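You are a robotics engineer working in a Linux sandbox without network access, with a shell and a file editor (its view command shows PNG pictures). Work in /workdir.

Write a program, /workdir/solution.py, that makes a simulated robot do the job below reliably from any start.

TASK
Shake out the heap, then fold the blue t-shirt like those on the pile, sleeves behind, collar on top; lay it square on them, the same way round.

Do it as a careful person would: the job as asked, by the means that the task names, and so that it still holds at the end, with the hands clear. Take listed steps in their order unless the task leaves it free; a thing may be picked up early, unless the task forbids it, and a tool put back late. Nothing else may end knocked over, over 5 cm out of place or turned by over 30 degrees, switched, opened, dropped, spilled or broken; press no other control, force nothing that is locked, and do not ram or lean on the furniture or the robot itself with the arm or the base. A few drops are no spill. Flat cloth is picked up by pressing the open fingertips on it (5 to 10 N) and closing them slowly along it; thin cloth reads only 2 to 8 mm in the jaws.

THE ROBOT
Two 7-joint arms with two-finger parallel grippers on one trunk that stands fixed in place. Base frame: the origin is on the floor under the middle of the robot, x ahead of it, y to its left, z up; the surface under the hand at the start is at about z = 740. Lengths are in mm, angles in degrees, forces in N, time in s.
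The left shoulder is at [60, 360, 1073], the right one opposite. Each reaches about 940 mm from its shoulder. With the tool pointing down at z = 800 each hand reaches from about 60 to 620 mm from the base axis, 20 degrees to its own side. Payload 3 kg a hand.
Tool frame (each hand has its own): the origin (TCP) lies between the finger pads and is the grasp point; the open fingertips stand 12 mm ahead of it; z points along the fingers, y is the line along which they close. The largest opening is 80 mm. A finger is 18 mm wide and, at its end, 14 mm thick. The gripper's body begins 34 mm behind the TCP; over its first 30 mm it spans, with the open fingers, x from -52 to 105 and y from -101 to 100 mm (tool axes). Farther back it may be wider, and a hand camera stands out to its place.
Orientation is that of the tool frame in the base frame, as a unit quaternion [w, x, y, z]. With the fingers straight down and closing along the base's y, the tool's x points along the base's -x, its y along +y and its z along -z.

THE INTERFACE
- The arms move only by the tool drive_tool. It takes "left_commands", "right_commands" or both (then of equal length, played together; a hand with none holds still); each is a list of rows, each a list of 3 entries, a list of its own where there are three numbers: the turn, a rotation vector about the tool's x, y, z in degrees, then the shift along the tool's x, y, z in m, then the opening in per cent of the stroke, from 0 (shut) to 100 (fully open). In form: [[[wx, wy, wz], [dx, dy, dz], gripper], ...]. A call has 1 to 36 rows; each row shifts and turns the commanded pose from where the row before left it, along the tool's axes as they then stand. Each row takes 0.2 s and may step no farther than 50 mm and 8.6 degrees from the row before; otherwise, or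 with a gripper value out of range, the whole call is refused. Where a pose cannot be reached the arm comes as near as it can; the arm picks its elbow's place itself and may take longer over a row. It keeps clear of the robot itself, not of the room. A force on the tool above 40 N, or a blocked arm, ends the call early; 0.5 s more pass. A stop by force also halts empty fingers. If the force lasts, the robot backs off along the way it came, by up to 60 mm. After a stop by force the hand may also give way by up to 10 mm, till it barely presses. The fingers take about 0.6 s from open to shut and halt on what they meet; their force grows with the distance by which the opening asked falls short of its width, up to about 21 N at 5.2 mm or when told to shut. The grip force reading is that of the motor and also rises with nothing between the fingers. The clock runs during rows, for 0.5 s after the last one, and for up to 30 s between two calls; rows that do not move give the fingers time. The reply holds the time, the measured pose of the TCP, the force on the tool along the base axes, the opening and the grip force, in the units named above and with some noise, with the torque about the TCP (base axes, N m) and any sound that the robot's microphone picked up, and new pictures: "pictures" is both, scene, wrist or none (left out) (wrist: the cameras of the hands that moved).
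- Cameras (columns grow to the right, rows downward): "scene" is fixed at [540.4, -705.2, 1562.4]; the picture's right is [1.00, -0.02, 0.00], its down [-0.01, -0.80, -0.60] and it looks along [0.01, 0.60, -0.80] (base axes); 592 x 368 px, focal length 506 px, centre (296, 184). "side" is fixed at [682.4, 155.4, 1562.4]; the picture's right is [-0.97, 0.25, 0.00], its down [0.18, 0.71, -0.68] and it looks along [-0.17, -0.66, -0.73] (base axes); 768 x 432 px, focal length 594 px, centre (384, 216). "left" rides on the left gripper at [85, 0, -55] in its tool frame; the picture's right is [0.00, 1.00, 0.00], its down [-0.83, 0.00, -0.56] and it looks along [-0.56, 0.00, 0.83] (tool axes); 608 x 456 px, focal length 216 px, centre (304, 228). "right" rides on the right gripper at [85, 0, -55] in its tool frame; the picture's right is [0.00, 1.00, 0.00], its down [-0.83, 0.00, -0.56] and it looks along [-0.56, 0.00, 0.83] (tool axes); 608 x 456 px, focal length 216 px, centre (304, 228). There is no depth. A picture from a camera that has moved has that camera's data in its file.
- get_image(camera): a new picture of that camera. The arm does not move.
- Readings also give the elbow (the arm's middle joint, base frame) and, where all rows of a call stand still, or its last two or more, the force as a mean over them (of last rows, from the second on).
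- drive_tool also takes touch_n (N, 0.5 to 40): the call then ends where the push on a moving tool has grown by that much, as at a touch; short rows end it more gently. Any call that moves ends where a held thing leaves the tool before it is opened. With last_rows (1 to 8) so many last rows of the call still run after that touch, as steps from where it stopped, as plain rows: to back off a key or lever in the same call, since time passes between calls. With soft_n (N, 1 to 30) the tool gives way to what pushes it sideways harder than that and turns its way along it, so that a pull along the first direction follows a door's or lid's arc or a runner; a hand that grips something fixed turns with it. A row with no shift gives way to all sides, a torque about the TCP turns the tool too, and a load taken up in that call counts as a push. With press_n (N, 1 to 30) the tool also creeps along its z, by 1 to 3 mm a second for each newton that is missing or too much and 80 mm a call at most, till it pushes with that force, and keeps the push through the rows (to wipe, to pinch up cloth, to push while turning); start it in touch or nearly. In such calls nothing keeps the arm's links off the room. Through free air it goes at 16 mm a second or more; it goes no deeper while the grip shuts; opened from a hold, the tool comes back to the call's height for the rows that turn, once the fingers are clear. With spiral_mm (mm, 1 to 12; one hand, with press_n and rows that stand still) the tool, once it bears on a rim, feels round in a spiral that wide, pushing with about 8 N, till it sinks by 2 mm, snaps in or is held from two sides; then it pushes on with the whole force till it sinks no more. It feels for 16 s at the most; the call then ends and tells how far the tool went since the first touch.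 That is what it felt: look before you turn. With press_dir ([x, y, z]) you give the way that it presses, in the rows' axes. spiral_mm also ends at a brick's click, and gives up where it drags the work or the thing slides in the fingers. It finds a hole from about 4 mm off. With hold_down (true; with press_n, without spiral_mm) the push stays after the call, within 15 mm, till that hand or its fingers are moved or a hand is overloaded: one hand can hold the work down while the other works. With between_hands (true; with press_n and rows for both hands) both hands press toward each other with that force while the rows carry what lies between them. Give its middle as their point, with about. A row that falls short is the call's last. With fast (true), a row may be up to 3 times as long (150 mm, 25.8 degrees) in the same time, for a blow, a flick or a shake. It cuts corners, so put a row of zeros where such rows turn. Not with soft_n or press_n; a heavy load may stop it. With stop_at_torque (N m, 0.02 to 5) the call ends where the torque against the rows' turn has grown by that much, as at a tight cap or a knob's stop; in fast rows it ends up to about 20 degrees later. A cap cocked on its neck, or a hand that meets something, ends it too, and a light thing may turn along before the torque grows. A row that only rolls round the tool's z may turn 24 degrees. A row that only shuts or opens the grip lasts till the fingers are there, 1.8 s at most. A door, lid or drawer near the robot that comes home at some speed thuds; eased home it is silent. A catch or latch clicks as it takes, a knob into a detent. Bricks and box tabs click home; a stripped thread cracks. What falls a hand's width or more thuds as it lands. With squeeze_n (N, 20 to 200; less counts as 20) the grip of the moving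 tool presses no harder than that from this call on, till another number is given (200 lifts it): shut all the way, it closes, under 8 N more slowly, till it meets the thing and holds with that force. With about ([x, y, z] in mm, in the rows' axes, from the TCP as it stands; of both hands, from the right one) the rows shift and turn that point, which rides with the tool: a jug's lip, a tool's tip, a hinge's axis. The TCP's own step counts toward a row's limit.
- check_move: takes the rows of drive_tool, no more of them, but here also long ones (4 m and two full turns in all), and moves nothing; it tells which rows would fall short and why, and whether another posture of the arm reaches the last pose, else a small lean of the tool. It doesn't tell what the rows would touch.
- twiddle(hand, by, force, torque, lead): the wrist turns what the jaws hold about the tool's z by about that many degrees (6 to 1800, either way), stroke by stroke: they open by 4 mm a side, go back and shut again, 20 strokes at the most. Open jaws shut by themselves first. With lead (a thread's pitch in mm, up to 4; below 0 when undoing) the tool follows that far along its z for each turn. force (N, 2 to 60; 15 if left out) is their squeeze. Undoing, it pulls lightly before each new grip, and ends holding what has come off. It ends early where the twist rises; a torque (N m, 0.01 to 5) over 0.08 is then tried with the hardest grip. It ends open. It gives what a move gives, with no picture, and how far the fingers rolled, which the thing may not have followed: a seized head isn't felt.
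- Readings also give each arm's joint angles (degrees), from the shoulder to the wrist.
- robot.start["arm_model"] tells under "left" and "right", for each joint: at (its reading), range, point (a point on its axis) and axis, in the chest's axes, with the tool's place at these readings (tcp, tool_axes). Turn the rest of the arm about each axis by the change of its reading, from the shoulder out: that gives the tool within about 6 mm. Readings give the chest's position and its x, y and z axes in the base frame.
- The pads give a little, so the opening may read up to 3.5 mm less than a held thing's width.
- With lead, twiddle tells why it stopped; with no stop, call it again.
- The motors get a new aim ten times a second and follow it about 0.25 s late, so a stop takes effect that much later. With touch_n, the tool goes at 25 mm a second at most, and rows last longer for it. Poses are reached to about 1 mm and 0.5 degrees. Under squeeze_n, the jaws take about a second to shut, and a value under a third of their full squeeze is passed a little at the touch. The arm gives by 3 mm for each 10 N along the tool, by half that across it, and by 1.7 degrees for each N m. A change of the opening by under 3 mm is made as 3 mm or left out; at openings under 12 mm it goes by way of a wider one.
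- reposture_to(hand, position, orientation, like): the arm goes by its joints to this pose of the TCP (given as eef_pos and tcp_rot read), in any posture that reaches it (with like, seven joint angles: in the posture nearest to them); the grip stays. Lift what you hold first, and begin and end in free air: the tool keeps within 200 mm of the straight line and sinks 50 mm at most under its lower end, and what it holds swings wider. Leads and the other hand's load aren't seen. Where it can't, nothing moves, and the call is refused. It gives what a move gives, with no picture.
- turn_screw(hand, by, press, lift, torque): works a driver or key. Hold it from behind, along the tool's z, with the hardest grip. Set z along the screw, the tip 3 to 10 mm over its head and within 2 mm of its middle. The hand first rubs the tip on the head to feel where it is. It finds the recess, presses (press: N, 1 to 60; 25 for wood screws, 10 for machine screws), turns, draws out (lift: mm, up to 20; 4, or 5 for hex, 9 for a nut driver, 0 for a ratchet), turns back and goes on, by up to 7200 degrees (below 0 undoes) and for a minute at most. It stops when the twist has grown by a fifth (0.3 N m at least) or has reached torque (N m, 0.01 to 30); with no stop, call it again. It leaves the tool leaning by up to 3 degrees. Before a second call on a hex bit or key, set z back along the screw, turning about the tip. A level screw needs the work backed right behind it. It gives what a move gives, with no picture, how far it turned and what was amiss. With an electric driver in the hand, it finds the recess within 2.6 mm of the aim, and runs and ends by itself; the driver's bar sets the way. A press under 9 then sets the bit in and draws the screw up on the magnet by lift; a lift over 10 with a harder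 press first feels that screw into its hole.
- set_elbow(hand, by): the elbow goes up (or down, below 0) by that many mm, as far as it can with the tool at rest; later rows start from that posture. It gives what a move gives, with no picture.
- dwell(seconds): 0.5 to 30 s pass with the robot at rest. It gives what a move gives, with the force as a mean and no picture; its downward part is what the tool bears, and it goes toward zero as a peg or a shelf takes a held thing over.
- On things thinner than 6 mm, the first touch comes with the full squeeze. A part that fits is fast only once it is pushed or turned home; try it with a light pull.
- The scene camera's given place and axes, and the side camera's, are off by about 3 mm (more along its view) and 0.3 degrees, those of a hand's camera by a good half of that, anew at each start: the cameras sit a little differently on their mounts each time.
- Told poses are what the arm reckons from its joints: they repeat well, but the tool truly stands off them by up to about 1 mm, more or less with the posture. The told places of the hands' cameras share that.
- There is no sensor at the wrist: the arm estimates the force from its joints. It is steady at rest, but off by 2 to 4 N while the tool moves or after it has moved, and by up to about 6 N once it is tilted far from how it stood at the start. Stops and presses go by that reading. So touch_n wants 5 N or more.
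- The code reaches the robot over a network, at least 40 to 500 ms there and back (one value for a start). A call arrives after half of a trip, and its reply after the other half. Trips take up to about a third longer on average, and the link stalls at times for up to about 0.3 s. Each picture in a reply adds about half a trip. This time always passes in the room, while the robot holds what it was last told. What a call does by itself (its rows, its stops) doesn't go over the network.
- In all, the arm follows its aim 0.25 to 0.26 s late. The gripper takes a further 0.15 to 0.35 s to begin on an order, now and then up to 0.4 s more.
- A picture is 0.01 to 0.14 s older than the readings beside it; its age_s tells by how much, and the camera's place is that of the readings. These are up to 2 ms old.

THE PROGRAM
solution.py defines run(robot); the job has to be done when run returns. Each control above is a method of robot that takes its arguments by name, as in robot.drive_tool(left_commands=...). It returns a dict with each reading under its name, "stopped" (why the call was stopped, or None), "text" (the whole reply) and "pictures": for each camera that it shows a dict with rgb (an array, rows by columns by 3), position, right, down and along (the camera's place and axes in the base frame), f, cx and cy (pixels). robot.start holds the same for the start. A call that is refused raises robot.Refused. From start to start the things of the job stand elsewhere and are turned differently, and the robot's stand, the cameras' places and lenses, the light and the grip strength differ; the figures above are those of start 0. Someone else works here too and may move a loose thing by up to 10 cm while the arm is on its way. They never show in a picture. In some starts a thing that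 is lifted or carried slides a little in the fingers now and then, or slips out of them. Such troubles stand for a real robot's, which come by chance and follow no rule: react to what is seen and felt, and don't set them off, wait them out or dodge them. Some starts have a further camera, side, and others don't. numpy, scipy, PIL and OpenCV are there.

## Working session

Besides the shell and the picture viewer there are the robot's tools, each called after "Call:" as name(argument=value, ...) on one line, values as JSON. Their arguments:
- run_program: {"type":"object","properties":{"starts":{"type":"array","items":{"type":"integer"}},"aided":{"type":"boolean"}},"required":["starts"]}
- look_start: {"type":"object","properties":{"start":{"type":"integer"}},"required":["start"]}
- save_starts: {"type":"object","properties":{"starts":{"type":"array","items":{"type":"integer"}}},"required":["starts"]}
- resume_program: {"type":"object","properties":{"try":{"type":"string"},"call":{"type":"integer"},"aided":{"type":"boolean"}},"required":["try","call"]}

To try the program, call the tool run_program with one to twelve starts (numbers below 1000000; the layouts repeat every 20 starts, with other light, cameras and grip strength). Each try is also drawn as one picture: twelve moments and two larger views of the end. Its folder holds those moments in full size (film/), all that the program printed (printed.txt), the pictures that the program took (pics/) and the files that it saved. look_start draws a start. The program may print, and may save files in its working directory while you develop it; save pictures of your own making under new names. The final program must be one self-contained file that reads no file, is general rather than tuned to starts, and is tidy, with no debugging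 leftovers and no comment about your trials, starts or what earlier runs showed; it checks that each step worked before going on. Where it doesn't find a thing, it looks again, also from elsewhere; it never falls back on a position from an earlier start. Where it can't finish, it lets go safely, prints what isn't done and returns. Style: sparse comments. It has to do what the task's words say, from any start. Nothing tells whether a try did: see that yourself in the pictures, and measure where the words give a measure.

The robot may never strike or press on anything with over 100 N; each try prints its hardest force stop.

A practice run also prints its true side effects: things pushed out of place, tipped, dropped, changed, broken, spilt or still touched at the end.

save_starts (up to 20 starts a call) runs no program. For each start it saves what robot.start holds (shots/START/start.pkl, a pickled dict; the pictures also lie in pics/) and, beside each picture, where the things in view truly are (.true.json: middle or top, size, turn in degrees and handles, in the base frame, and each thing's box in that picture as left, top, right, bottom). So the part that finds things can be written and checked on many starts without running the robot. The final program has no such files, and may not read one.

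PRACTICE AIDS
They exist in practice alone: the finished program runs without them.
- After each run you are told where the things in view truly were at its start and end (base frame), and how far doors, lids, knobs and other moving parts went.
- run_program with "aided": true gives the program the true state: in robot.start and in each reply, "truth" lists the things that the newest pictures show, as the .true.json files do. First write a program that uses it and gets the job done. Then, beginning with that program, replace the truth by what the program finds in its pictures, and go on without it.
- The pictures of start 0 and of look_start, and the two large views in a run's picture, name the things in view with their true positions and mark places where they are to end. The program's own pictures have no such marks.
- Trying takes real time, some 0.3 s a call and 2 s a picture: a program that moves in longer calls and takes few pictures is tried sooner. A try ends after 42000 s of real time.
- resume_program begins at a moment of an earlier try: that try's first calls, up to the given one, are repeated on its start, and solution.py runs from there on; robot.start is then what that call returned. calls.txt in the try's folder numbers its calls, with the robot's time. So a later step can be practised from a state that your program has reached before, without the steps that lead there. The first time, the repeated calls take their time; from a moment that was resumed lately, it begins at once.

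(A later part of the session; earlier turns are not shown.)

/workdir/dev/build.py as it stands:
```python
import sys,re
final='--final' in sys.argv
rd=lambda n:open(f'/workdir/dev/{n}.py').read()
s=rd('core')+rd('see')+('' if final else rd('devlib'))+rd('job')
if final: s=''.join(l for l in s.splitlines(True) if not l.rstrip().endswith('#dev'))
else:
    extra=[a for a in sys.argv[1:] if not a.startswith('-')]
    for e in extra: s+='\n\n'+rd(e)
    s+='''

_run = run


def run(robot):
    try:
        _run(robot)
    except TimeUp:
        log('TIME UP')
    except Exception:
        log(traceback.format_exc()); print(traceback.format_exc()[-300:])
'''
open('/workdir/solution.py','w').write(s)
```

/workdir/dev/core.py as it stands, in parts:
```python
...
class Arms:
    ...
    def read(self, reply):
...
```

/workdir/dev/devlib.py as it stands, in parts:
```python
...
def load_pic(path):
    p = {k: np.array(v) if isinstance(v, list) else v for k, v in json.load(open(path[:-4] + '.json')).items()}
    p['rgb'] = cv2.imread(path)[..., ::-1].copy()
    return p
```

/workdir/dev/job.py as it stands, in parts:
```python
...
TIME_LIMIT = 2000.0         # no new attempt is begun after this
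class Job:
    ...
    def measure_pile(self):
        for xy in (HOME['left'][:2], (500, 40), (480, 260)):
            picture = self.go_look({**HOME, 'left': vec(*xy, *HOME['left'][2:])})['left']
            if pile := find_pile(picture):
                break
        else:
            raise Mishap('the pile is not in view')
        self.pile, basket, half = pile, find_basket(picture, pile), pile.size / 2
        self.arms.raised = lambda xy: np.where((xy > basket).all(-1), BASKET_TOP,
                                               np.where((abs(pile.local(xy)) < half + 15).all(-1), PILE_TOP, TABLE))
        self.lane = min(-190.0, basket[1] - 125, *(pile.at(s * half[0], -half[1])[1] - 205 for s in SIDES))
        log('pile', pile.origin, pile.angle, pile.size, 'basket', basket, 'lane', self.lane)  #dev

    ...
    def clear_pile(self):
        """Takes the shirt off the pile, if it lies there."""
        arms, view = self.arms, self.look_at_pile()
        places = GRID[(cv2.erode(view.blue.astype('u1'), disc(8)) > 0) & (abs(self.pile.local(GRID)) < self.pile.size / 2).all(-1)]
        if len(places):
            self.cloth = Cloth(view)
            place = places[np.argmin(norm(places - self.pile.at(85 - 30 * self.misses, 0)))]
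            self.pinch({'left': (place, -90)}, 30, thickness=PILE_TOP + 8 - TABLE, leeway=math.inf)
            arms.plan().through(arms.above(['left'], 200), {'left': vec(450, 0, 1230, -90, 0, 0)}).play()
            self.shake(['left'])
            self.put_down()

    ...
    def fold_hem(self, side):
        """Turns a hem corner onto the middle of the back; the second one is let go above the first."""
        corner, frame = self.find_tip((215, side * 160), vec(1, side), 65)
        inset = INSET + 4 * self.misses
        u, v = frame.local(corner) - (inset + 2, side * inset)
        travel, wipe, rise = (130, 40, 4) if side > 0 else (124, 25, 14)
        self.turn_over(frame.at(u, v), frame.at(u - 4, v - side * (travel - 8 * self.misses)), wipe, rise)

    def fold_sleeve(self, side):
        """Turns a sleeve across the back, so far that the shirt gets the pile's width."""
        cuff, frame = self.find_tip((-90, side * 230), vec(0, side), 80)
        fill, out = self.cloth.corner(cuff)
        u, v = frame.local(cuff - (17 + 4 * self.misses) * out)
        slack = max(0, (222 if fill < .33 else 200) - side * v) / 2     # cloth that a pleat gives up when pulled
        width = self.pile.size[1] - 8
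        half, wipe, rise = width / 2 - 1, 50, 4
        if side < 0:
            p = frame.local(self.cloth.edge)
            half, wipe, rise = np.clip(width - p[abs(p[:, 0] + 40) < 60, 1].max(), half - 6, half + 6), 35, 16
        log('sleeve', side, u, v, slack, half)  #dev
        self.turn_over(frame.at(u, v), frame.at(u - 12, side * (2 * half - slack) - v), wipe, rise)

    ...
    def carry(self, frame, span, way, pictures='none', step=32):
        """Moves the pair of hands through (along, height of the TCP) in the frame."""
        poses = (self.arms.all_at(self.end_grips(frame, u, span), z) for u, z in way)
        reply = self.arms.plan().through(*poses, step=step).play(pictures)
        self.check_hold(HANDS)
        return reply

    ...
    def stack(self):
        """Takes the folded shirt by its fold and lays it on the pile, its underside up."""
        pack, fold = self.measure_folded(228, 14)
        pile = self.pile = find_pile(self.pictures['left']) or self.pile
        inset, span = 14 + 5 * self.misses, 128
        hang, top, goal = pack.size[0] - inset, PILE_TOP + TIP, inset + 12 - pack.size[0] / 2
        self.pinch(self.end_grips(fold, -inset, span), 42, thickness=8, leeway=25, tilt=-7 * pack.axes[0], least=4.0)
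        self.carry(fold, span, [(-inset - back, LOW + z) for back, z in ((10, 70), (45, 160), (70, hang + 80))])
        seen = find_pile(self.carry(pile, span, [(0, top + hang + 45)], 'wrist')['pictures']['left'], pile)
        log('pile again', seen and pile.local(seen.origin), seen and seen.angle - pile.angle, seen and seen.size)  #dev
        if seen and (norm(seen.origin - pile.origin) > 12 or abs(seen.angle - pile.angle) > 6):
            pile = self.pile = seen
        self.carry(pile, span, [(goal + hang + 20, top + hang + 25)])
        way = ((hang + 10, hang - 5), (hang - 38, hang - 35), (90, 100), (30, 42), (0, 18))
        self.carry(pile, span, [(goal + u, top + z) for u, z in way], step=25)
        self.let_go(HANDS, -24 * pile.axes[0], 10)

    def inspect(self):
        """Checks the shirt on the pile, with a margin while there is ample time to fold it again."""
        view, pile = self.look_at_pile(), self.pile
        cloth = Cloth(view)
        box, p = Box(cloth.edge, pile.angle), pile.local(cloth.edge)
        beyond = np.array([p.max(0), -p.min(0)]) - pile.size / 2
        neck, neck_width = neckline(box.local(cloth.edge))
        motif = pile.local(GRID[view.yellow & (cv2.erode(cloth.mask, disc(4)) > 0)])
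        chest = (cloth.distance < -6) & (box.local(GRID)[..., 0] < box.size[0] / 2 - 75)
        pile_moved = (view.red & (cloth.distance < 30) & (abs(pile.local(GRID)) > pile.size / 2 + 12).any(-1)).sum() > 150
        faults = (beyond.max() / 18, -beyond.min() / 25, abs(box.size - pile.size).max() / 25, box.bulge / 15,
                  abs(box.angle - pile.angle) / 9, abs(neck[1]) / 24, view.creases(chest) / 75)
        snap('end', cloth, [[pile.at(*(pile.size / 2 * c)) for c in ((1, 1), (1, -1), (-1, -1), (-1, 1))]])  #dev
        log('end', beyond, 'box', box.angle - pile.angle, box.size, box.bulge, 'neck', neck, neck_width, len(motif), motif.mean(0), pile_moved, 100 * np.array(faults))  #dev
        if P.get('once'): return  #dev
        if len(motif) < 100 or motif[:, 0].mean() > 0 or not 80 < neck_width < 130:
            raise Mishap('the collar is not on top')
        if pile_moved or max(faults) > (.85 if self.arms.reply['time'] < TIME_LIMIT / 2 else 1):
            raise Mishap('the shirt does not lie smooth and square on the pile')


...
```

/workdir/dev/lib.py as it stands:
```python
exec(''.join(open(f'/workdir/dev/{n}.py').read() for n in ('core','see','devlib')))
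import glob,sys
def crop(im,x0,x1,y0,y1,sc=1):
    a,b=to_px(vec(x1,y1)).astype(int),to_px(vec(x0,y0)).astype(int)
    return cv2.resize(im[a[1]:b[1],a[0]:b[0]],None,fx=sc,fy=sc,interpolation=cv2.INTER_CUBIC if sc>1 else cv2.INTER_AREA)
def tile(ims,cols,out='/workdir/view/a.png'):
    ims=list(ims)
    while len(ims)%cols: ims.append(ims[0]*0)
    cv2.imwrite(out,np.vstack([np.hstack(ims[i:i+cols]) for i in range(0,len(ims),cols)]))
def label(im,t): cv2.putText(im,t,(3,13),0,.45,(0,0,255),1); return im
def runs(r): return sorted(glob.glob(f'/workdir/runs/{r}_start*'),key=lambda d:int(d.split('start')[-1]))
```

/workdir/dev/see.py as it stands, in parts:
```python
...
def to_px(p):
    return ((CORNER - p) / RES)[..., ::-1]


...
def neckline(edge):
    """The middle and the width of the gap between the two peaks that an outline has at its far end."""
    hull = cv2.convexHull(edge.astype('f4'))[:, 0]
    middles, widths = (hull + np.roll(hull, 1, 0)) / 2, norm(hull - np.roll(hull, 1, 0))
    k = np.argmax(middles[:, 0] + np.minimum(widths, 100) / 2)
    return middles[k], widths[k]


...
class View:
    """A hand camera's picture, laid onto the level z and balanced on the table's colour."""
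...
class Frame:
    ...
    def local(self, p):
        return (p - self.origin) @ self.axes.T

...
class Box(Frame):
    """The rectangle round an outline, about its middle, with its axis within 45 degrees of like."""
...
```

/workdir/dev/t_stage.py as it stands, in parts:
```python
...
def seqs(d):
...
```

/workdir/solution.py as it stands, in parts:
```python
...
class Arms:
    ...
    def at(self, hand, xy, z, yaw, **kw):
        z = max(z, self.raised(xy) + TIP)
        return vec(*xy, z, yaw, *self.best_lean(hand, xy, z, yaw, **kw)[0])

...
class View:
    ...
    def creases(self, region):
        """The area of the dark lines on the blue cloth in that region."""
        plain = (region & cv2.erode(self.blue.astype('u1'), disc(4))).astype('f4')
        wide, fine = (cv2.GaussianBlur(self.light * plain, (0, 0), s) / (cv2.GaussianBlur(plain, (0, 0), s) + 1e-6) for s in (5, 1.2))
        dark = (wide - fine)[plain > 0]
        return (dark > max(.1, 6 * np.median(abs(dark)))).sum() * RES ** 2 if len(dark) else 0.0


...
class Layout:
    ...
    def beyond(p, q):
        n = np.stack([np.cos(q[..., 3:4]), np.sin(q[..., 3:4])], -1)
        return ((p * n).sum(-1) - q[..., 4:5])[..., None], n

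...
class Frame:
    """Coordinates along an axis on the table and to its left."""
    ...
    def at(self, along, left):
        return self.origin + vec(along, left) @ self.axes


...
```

View /workdir/view/a.png

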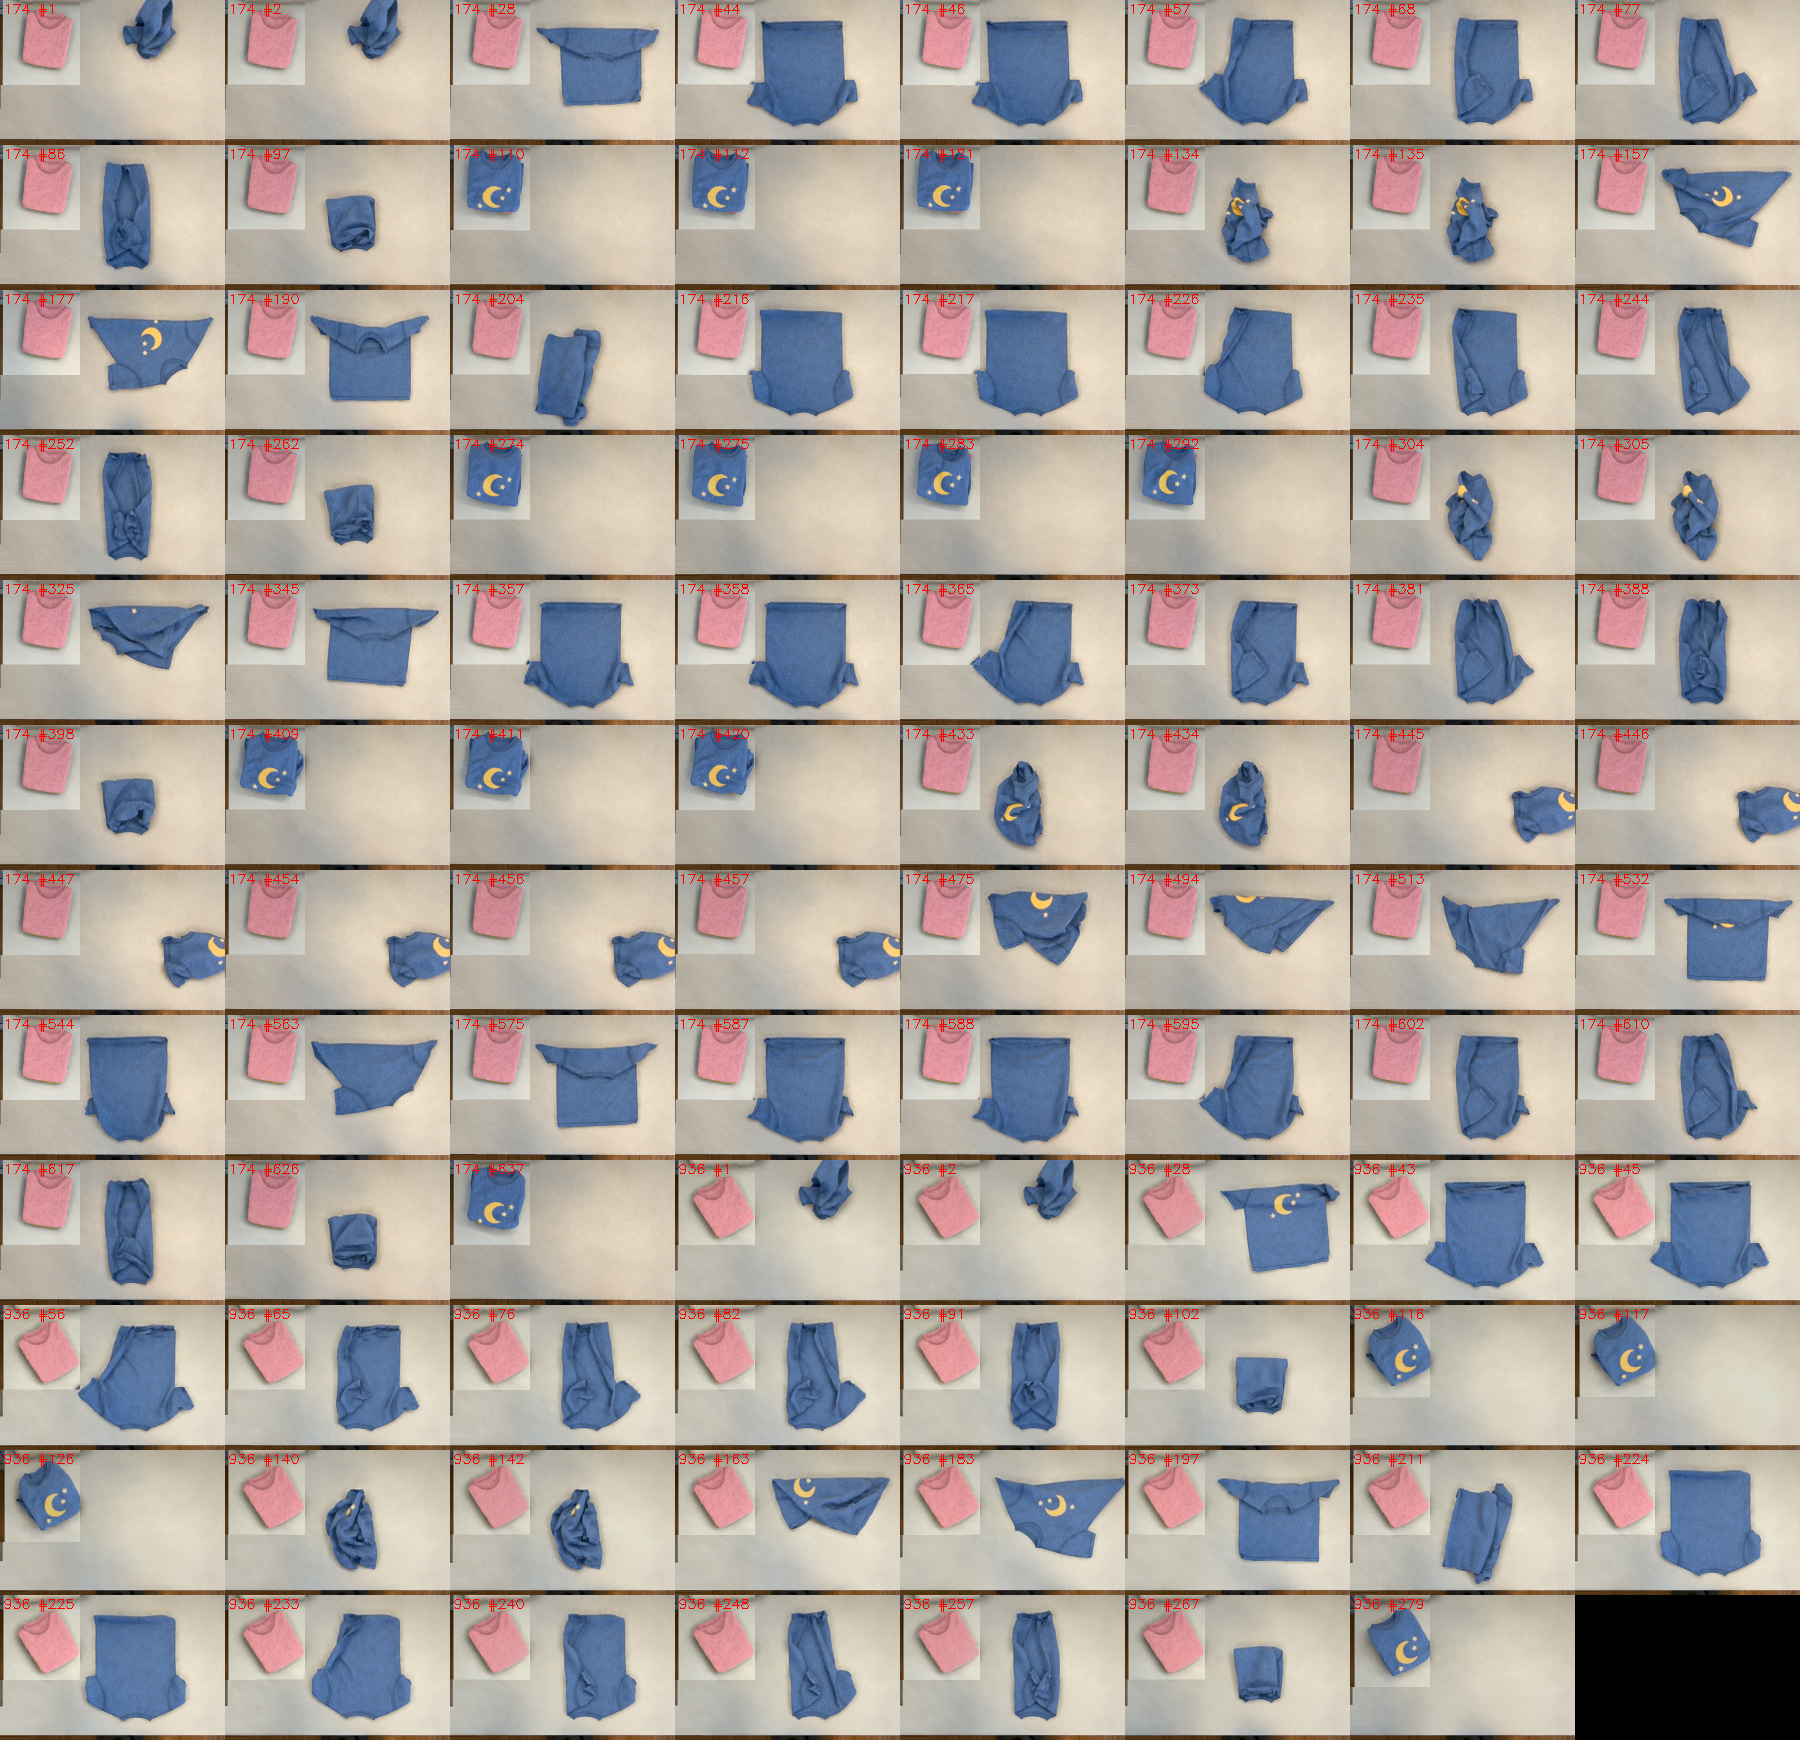

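```bash
cd /workdir && python3 - <<'E'
import glob,os,json
def show(n,a,b):
    T=[float(l.split()[1]) for l in open(f'runs/020_start{n}/calls.txt')]
    print(n,' '.join(f'{i+1}:{T[i]-T[i-1]:.1f}' for i in range(a,b)))
show(612936,46,76); show(634174,385,410)
for r in ('015','016','020'):
  for d in sorted(glob.glob(f'runs/{r}_start*')):
    out=[]
    for f in sorted(glob.glob(d+'/pics/*left.json')):
        p=json.load(open(f))['position']
        if abs(p[2]-959)<8 and p[1]>100: out.append((os.path.basename(f)[:3],round(p[0])))
    if out: print(d,out)
E
cat > /tmp/t.py <<'E'
exec(open('/workdir/dev/lib.py').read())
ims=[]
for d,a,b in (('612936',77,84),('634174',448,459)):
    for f in sorted(glob.glob(f'/workdir/runs/020_start{d}/pics/*right.png')):
        p=load_pic(f)
        if a<=int(os.path.basename(f)[:3])<=b and p['position'][2]<1000:
            v=View(p); im=v.rgb[...,::-1].copy()
            z=.829*p['along']-.559*p['down']; x=-.559*p['along']-.829*p['down']; tcp=p['position']-85*x+55*z
            for s in (-1,1):
                c=tcp+s*(14+7+4*(d=='634174'))*p['right']
                cv2.polylines(im,[to_px(np.array([(c+i*9*x+j*7*p['right'])[:2] for i,j in ((1,1),(1,-1),(-1,-1),(-1,1))])).round().astype('i4')],True,(0,0,255),1)
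            o=tcp.round(-1); ims.append(label(crop(im,o[0]-80,o[0]+80,o[1]-80,o[1]+80,4),d+' '+os.path.basename(f)[:3])); print(f,tcp.round(),z.round(2))
tile(ims,4)
E
python3 /tmp/t.py; cat runs/018_*/log.txt | grep -v truth | cut -c1-190 | head -60
```

```text
612936 47:2.7 48:3.8 49:1.7 50:1.5 51:1.4 52:2.0 53:2.1 54:4.4 55:3.2 56:3.5 57:1.7 58:1.4 59:0.8 60:3.2 61:3.0 62:1.7 63:1.5 64:2.4 65:3.1 66:4.2 67:2.8 68:4.8 69:2.5 70:1.5 71:1.4 72:3.6 73:2.5 74:3.2 75:4.6 76:3.7
634174 386:3.3 387:3.9 388:4.1 389:2.3 390:2.4 391:5.4 392:2.3 393:2.3 394:1.8 395:1.8 396:3.5 397:3.2 398:2.4 399:2.4 400:6.3 401:2.3 402:2.0 403:2.5 404:5.5 405:2.7 406:5.3 407:3.5 408:3.4 409:2.4 410:1.8
runs/016_start104360 [('140', 677)]
runs/016_start31742 [('134', 673), ('268', 671), ('277', 644)]
runs/020_start544128 [('130', 700), ('139', 682)]
runs/020_start555749 [('131', 691), ('143', 692), ('152', 671), ('295', 694), ('304', 671)]
runs/020_start577015 [('126', 707)]
runs/020_start601282 [('114', 667)]
runs/020_start612936 [('118', 668), ('127', 645)]
runs/020_start634174 [('113', 710), ('122', 680), ('276', 703), ('284', 680), ('294', 706), ('412', 704), ('422', 711)]
/workdir/runs/020_start612936/pics/077_right.png [ 418. -441.  855.] [ 0.  0. -1.]
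/workdir/runs/020_start612936/pics/083_right.png [ 418. -437.  855.] [ 0.  0. -1.]
/workdir/runs/020_start634174/pics/448_right.png [ 331. -410.  853.] [-0.2   0.01 -0.98]
/workdir/runs/020_start634174/pics/458_right.png [ 457. -710.  853.] [-0.  0. -1.]
  #1 [3.7 real 2] n=14 r [450, -300, 800, 0, 0, 0] err [0, 0, 0] gap 35.6 j3 10 F [2, -1, 1]  
  #2 [5.1 real 3] n=3 r [450, -300, 757, 0, 0, 0] err [0, 0, 0] gap 35.6 j3 4 F [1, -1, 0]  
  #3 [6.6 real 4] n=4 r [449, -300, 752, 0, 0, 0] err [0, 0, -4] gap 35.6 j3 3 F [-2, -1, 8] {'press_n': 7} 
  #4 [8.2 real 5] n=4 r [449, -300, 752, 0, 0, 0] err [0, 0, 0] gap 35.6 j3 3 F [-2, 0, 7] {'press_n': 7} 
  #5 [11.9 real 7] n=14 r [450, -300, 753, 0, 0, 0] err [0, 0, -2] gap 0.0 j3 4 F [2, 0, 1]  
  #6 [13.3 real 8] n=3 r [449, -300, 774, 0, 0, 0] err [0, 0, 0] gap 0.0 j3 6 F [1, -2, 0]  
  #7 [16.1 real 10] n=7 r [450, -300, 799, 0, 0, 0] err [0, 0, -1] gap 36.0 j3 10 F [0, -2, 3]  
  #8 [17.4 real 11] n=3 r [450, -301, 757, 0, 0, 0] err [0, -1, 1] gap 36.0 j3 4 F [2, -1, 2]  
  #9 [19.0 real 12] n=4 r [450, -300, 752, 0, 0, 0] err [0, 1, -5] gap 36.0 j3 4 F [0, 0, 0] {'press_n': 7} 
  #10 [20.6 real 13] n=4 r [450, -300, 752, 0, 0, 0] err [0, 0, 0] gap 35.8 j3 3 F [-1, -1, 6] {'press_n': 7} 
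  #11 [24.8 real 16] n=14 r [450, -300, 752, 0, 0, 0] err [0, 0, -1] gap 0.0 j3 3 F [0, -1, 4]  
  #12 [26.3 real 17] n=3 r [450, -301, 771, 0, 0, 0] err [0, 0, -1] gap 0.0 j3 6 F [2, -4, 1]  
  #13 [28.9 real 18] n=7 r [450, -300, 800, 0, 0, 0] err [0, 0, 0] gap 36.0 j3 10 F [2, -1, 1]  
  #14 [30.2 real 19] n=3 r [450, -301, 757, 0, 0, 0] err [0, -1, 0] gap 36.0 j3 4 F [1, -1, 0]  
  #15 [31.6 real 20] n=4 r [451, -300, 752, 0, 0, 0] err [1, 0, -4] gap 36.0 j3 3 F [-1, -1, 0] {'press_n': 7} stopped in row 4 (right hand): the force on the tool passed its limit at 40 N (
     TEXT ['stopped in row 4 (right hand): the force on the tool passed its limit at 40 N (the readings are from after the stop); the commanded pose is now the measured one']
  #16 [33.2 real 21] n=4 r [451, -300, 752, 0, 0, 0] err [0, 0, 0] gap 35.8 j3 3 F [-2, -2, 6] {'press_n': 7} 
  #17 [35.0 real 22] n=13 r [451, -300, 752, 0, 0, 0] err [0, 0, 0] gap 20.0 j3 4 F [0, 0, 1]  stopped in row 4 (right hand): the force on the tool passed its limit at 40 N (the readings are
     TEXT ['stopped in row 4 (right hand): the force on the tool passed its limit at 40 N (the readings are from after the stop); the commanded pose is now the measured one']
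  #18 [36.4 real 23] n=3 r [450, -300, 772, 0, 0, 0] err [0, 0, -1] gap 0.0 j3 6 F [1, 0, 0]  
  #19 [39.0 real 24] n=7 r [450, -300, 800, 0, 0, 0] err [0, 0, 0] gap 36.0 j3 10 F [-1, 0, 1]  
  #20 [40.4 real 25] n=3 r [450, -301, 757, 0, 0, 0] err [0, -1, 1] gap 36.0 j3 4 F [-1, -1, 2]  
  #21 [42.0 real 26] n=4 r [450, -300, 752, 0, 0, 0] err [1, 0, -5] gap 36.0 j3 3 F [0, -3, 0] {'press_n': 7} 
  #22 [43.5 real 27] n=4 r [450, -301, 752, 0, 0, 0] err [0, 0, 0] gap 36.0 j3 3 F [-1, -3, 6] {'press_n': 7} 
  #23 [46.1 real 28] n=6 r [450, -300, 752, 0, 0, 0] err [0, 0, -2] gap 0.0 j3 4 F [0, -3, 1]  
  #24 [47.5 real 29] n=3 r [450, -301, 772, 0, 0, 0] err [0, 0, 0] gap 0.0 j3 6 F [0, -1, 2]  
  #25 [50.0 real 30] n=7 r [449, -300, 800, 0, 0, 0] err [-1, 0, 0] gap 36.0 j3 10 F [2, -1, 0]  
  #26 [51.4 real 31] n=3 r [450, -300, 756, 0, 0, 0] err [0, 0, 0] gap 36.0 j3 4 F [1, 0, 1]  
  #27 [52.9 real 32] n=4 r [450, -300, 752, 0, 0, 0] err [0, 0, -4] gap 36.0 j3 4 F [1, 0, 1] {'press_n': 7} 
  #28 [54.5 real 33] n=4 r [450, -300, 752, 0, 0, 0] err [0, 0, 0] gap 36.0 j3 4 F [-1, -1, 7] {'press_n': 7} 
  #29 [59.2 real 36] n=11 r [450, -300, 752, 0, 0, 0] err [0, 0, -1] gap 0.0 j3 4 F [0, -1, 5]  
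  #30 [60.5 real 37] n=3 r [450, -301, 771, 0, 0, 0] err [0, -1, -1] gap 0.0 j3 6 F [2, -4, 0]  
  #31 [63.3 real 39] n=7 r [450, -299, 800, 0, 0, 0] err [0, 1, 0] gap 36.0 j3 10 F [0, -1, 0]  
  #32 [64.7 real 40] n=3 r [450, -300, 756, 0, 0, 0] err [0, 0, 0] gap 36.0 j3 4 F [1, -2, 1]  
  #33 [66.2 real 41] n=4 r [450, -300, 752, 0, 0, 0] err [0, 0, -4] gap 36.0 j3 4 F [1, -2, 4] {'press_n': 7} 
  #34 [67.8 real 42] n=4 r [450, -300, 752, 0, 0, 0] err [0, 0, 0] gap 36.0 j3 4 F [0, -2, 6] {'press_n': 7} 
  #35 [71.4 real 44] n=13 r [450, -300, 752, 0, 0, 0] err [0, 0, 0] gap 0.0 j3 4 F [0, -2, 5] {'press_n': 5} 
  #36 [72.8 real 45] n=3 r [450, -301, 771, 0, 0, 0] err [1, 0, -1] gap 0.0 j3 6 F [1, -2, 0]  
  #37 [75.5 real 47] n=7 r [450, -300, 800, 0, 0, 0] err [0, 0, 0] gap 36.0 j3 10 F [1, 0, 0]  
  #38 [76.9 real 47] n=3 r [450, -300, 757, 0, 0, 0] err [0, 0, 0] gap 36.0 j3 4 F [2, -1, 0]  
  #39 [78.5 real 48] n=4 r [450, -300, 752, 0, 0, 0] err [0, 0, -4] gap 35.8 j3 4 F [1, -1, 7] {'press_n': 7} 
  #40 [80.0 real 50] n=4 r [450, -300, 752, 0, 0, 0] err [0, 0, 0] gap 35.8 j3 4 F [1, -1, 7] {'press_n': 7} 
  #41 [85.2 real 52] n=14 r [450, -300, 752, 0, 0, 0] err [0, 0, -2] gap 0.0 j3 4 F [2, -1, 1]  
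  #42 [86.6 real 53] n=3 r [450, -301, 772, 0, 0, 0] err [0, 0, 0] gap 0.0 j3 6 F [2, -1, 0]  
  #43 [89.2 real 55] n=7 r [450, -300, 800, 0, 0, 0] err [0, 0, 0] gap 36.0 j3 10 F [2, -2, 2]  
  #44 [90.6 real 55] n=3 r [450, -301, 757, 0, 0, 0] err [0, -1, 0] gap 36.0 j3 4 F [2, -1, 3]  
  #45 [92.1 real 56] n=4 r [450, -300, 753, 0, 0, 0] err [0, 0, -3] gap 36.0 j3 4 F [2, 0, 3] {'press_n': 7} 
  #46 [93.7 real 57] n=4 r [450, -300, 753, 0, 0, 0] err [0, 0, -1] gap 36.0 j3 4 F [0, -1, 7] {'press_n': 7} 
  #47 [95.2 real 59] n=4 r [450, -300, 753, 0, 0, 0] err [0, 0, 0] gap 36.0 j3 4 F [0, -1, 7] {'press_n': 7} 
  #48 [99.1 real 61] n=14 r [450, -300, 753, 0, 0, 0] err [0, 0, -1] gap 0.0 j3 4 F [1, -2, 4]  
  #49 [100.4 real 62] n=3 r [450, -300, 772, 0, 0, 0] err [1, 0, -1] gap 0.0 j3 6 F [1, -1, 2]  
  #50 [103.2 real 64] n=7 r [449, -300, 800, 0, 0, 0] err [-1, 0, 0] gap 36.0 j3 10 F [0, -1, 0]  
  #51 [104.6 real 65] n=3 r [450, -301, 756, 0, 0, 0] err [0, -1, 0] gap 36.0 j3 4 F [1, -1, 2]  
  #52 [106.1 real 66] n=4 r [450, -300, 752, 0, 0, 0] err [0, 0, -4] gap 35.8 j3 3 F [1, -2, 3] {'press_n': 7} 
  #53 [107.7 real 67] n=4 r [450, -301, 752, 0, 0, 0] err [0, 0, 0] gap 36.0 j3 4 F [0, -2, 7] {'press_n': 7} 
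  #54 [110.0 real 68] n=6 r [450, -301, 752, 0, 0, 0] err [0, 0, -2] gap 0.0 j3 4 F [1, -2, 1]  
  #55 [111.4 real 69] n=3 r [450, -301, 773, 0, 0, 0] err [0, 0, 0] gap 0.0 j3 6 F [2, -1, 0]  
  #56 [114.2 real 70] n=7 r [450, -300, 799, 0, 0, 0] err [0, 0, -1] gap 36.0 j3 10 F [2, -1, 1]  
  #57 [115.5 real 71] n=3 r [450, -301, 757, 0, 0, 0] err [0, -1, 0] gap 36.0 j3 4 F [1, -1, 2]  
  #58 [117.2 real 72] n=4 r [450, -301, 752, 0, 0, 0] err [0, 0, -4] gap 36.0 j3 4 F [0, -1, 1] {'press_n': 7} 
```

View /workdir/view/a.png

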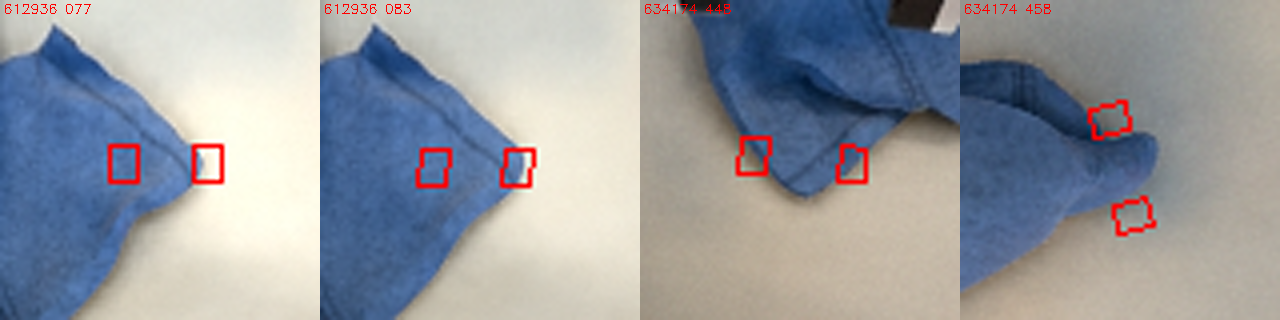

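```bash
cd /workdir && python3 - <<'E'
import glob,re,numpy as np
R=[]
for d in sorted(glob.glob('runs/01[1-59]_start*')):
    try: L=[l for l in open(d+'/log.txt') if re.match(r'  #\d',l)]
    except: continue
    def hands(l): return {m[1]:(eval(m[2]),eval(m[3]),float(m[4]),eval(m[5])) for m in re.finditer(r'([lr]) (\[.*?\]) err (\[.*?\]) gap ([\d.]+) (?:j3 \S+ )?F (\[.*?\])',l)}
    for i,l in enumerate(L):
        if 'limit at 40' in l: print(d,*[x.strip()[:210] for x in L[i-1:i+1]],sep='\n   ')
        if 'press_n' in l and 'press_n' not in L[i-1] and i+1<len(L):
            j=i
            while j+1<len(L) and 'press_n' in L[j+1]: j+=1
            if j+1>=len(L): continue
            for h,(p,e,g,F) in hands(l).items():
                if h in hands(L[j+1]): R.append((p[2],e[2],F[2],j-i+1,hands(L[j])[h][3][2],hands(L[j+1])[h][3][2],hands(L[j+1])[h][2]))
R=np.array(R); print(len(R))
for k,n in ((0,'z'),(1,'sunk'),(2,'F first'),(4,'F last'),(5,'F closed')): print(n,np.percentile(R[:,k],(0,1,10,50,90,99,100)))
print(R[(R[:,[2,4,5]].max(1)>14)])
E
```

```text
runs/011_start436
   #53 [155.7 real 1380] n=4 l [408, -175, 755, -57, 0, 0] err [0, 0, 0] gap 36.2 j3 10 F [-1, -1, 8] | r [651, -556, 752, 122, 0, 0] err [0, 0, 0] gap 36.1 j3 -30 F [-3, 0, 7] {'press_n': 8}
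   #54 [156.7 real 1393] n=5 l [409, -176, 755, -57, 0, 0] err [0, -1, 1] gap 7.4 j3 10 F [0, -2, 3] | r [652, -557, 752, 122, 0, 0] err [0, 0, 0] gap 3.8 j3 -30 F [-1, 1, 0]  stopped in row 1 (right hand): the fo
934
z [752. 753. 754. 755. 760. 764. 804.]
sunk [-11.  -9.  -6.  -4.  -3.  -1.   0.]
F first [ 0.    1.33  4.    7.    9.   13.   22.  ]
F last [ 1.    4.33  6.3   8.    9.   13.   22.  ]
F closed [ 0.  5.  6.  8. 10. 13. 28.]
[[754.   -5.   19.    2.   10.    8.    5.8]
 [754.   -5.   17.    1.   17.    8.    3.5]
 [754.   -4.   22.    1.   22.   18.    7. ]
 [754.   -4.    8.    2.   16.    4.    2.9]
 [755.   -4.   10.    2.   16.    6.    3.7]
 [754.   -4.   15.    2.    6.    8.    2.4]
 [762.   -5.    1.    3.    8.   16.    7.8]
 [754.   -4.   20.    1.   20.   28.    3.2]
 [755.   -4.    6.    2.   16.    9.    2.4]]
```

```bash
cd /workdir && cat > dev/t_width.py <<'E'
exec(open('/workdir/dev/t_stage.py').read().split('rows=[]')[0])
for r in sys.argv[1:]:
    R=[]
    for d in runs(r):
        for s in seqs(d):
            c=s[-1]; b=Box(c.edge,0); p=b.local(c.edge); n=neckline(-p)[0]
            R.append([np.ptp(p[abs(p[:,0]-u)<5,1]) for u in (-165,-110,-55,0,55,110,175)]+[-n[1]])
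            if r=='019': print(d[-4:],np.round(R[-1]))
    print(r,len(R),'width shoulder..hem, neck offset',np.mean(R,0).round(),np.std(R,0).round())
E
python3 dev/t_width.py 016 019 020
```

```text
016 17 width shoulder..hem, neck offset [163. 170. 169. 167. 162. 154. 140.  -2.] [ 7.  9. 11. 12. 12. 14. 15.  9.]
2404 [188. 191. 188. 184. 175. 171. 156.  13.]
2443 [170. 176. 176. 174. 172. 170. 162.  -5.]
2468 [160. 174. 176. 180. 174. 162. 140. -16.]
2482 [157. 173. 175. 171. 162. 157. 141.   3.]
2514 [157. 168. 167. 164. 160. 150. 136. -10.]
2527 [184. 183. 175. 173. 167. 164. 171.  -4.]
2552 [164. 174. 178. 180. 180. 170. 134.  -1.]
2576 [182. 184. 179. 175. 171. 171. 154.  -2.]
2598 [170. 173. 182. 186. 179. 171. 149.   5.]
2630 [164. 179. 180. 176. 166. 150. 130. -12.]
019 10 width shoulder..hem, neck offset [170. 178. 178. 176. 171. 164. 147.  -3.] [11.  6.  5.  6.  6.  8. 12.  8.]
020 21 width shoulder..hem, neck offset [170. 179. 182. 184. 180. 175. 154.  -0.] [ 7.  7.  6.  5.  8. 11. 11.  8.]
```

```bash
cd /workdir && cp dev/job.py dev/job_020.py && python3 - <<'E'
s=open('dev/job.py').read()
def rep(a,b):
    global s
    assert s.count(a)==1,a
    s=s.replace(a,b)
rep("(130, 40, 4) if side > 0 else (124, 25, 14)","(141, 40, 4) if side > 0 else (134, 25, 14)")
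rep("width = self.pile.size[1] - 8","width = self.pile.size[1] - 12")
rep("self.pile.at(85 - 30 * self.misses, 0)","self.pile.at(52 - 25 * self.misses, 0)")
rep('''        self.carry(pile, span, [(goal + hang + 20, top + hang + 25)])
''','''        aim = Frame(pile.origin, pile.angle - 1.5)      # the shirt settles turned a little to the left
        self.carry(aim, span, [(goal + hang + 20, top + hang + 25)])
'''.replace("pile.origin","pile.at(0, -2)"))
rep("self.carry(pile, span, [(goal + u, top + z) for u, z in way], step=25)","self.carry(aim, span, [(goal + u, top + z) for u, z in way], step=25)")
rep('''        faults = (beyond.max() / 18, -beyond.min() / 25, abs(box.size - pile.size).max() / 25, box.bulge / 15,
                  abs(box.angle - pile.angle) / 9, abs(neck[1]) / 24, view.creases(chest) / 75)
''','''        measures = ((beyond.max(), 14, 20), (-beyond.min(), 21, 24), (abs(box.size - pile.size).max(), 21, 24), (box.bulge, 12, 15),
                    (abs(box.angle - pile.angle), 7, 9), (abs(neck[1]), 20, 24), (view.creases(chest), 70, 250))
        faults = [value / np.interp(self.arms.reply['time'] / TIME_LIMIT, (.3, .6), limits) for value, *limits in measures]
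''')
rep("if pile_moved or max(faults) > (.85 if self.arms.reply['time'] < TIME_LIMIT / 2 else 1):","if pile_moved or max(faults) > 1:")
open('dev/job.py','w').write(s)
E
python3 dev/build.py --final && (timeout 500 python3 dev/fake_ok.py 16 > /tmp/f16.txt 2>&1 &) ; timeout 500 python3 dev/fake_ok.py 3; timeout 400 python3 dev/fake.py 3 2>&1 | tail -2; cat /tmp/f16.txt; diff solution.py dev/final_020.py; cp solution.py dev/final_021.py; python3 -c "
for n in [701400,712521,723647,734750,745871,756992,768117,779238,781348,792474,803589,814695]: print(n%20,end=' ')"
```

```text
time 238.09999999999988 state 11
Not done: the shirt is not folded neatly on the pile (the pile is not in view).
time 2031.6000000000054 state 62
time 237.8999999999999 state 11
779c779
<             place = places[np.argmin(norm(places - self.pile.at(52 - 25 * self.misses, 0)))]
---
>             place = places[np.argmin(norm(places - self.pile.at(85 - 30 * self.misses, 0)))]
834c834
<         travel, wipe, rise = (141, 40, 4) if side > 0 else (134, 25, 14)
---
>         travel, wipe, rise = (130, 40, 4) if side > 0 else (124, 25, 14)
843c843
<         width = self.pile.size[1] - 12
---
>         width = self.pile.size[1] - 8
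894,895c894
<         aim = Frame(pile.at(0, -2), pile.angle - 1.5)      # the shirt settles turned a little to the left
<         self.carry(aim, span, [(goal + hang + 20, top + hang + 25)])
---
>         self.carry(pile, span, [(goal + hang + 20, top + hang + 25)])
897c896
<         self.carry(aim, span, [(goal + u, top + z) for u, z in way], step=25)
---
>         self.carry(pile, span, [(goal + u, top + z) for u, z in way], step=25)
910,912c909,910
<         measures = ((beyond.max(), 14, 20), (-beyond.min(), 21, 24), (abs(box.size - pile.size).max(), 21, 24), (box.bulge, 12, 15),
<                     (abs(box.angle - pile.angle), 7, 9), (abs(neck[1]), 20, 24), (view.creases(chest), 70, 250))
<         faults = [value / np.interp(self.arms.reply['time'] / TIME_LIMIT, (.3, .6), limits) for value, *limits in measures]
---
>         faults = (beyond.max() / 18, -beyond.min() / 25, abs(box.size - pile.size).max() / 25, box.bulge / 15,
>                   abs(box.angle - pile.angle) / 9, abs(neck[1]) / 24, view.creases(chest) / 75)
915c913
<         if pile_moved or max(faults) > 1:
---
>         if pile_moved or max(faults) > (.85 if self.arms.reply['time'] < TIME_LIMIT / 2 else 1):
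0 1 7 10 11 12 17 18 8 14 9 15 
```

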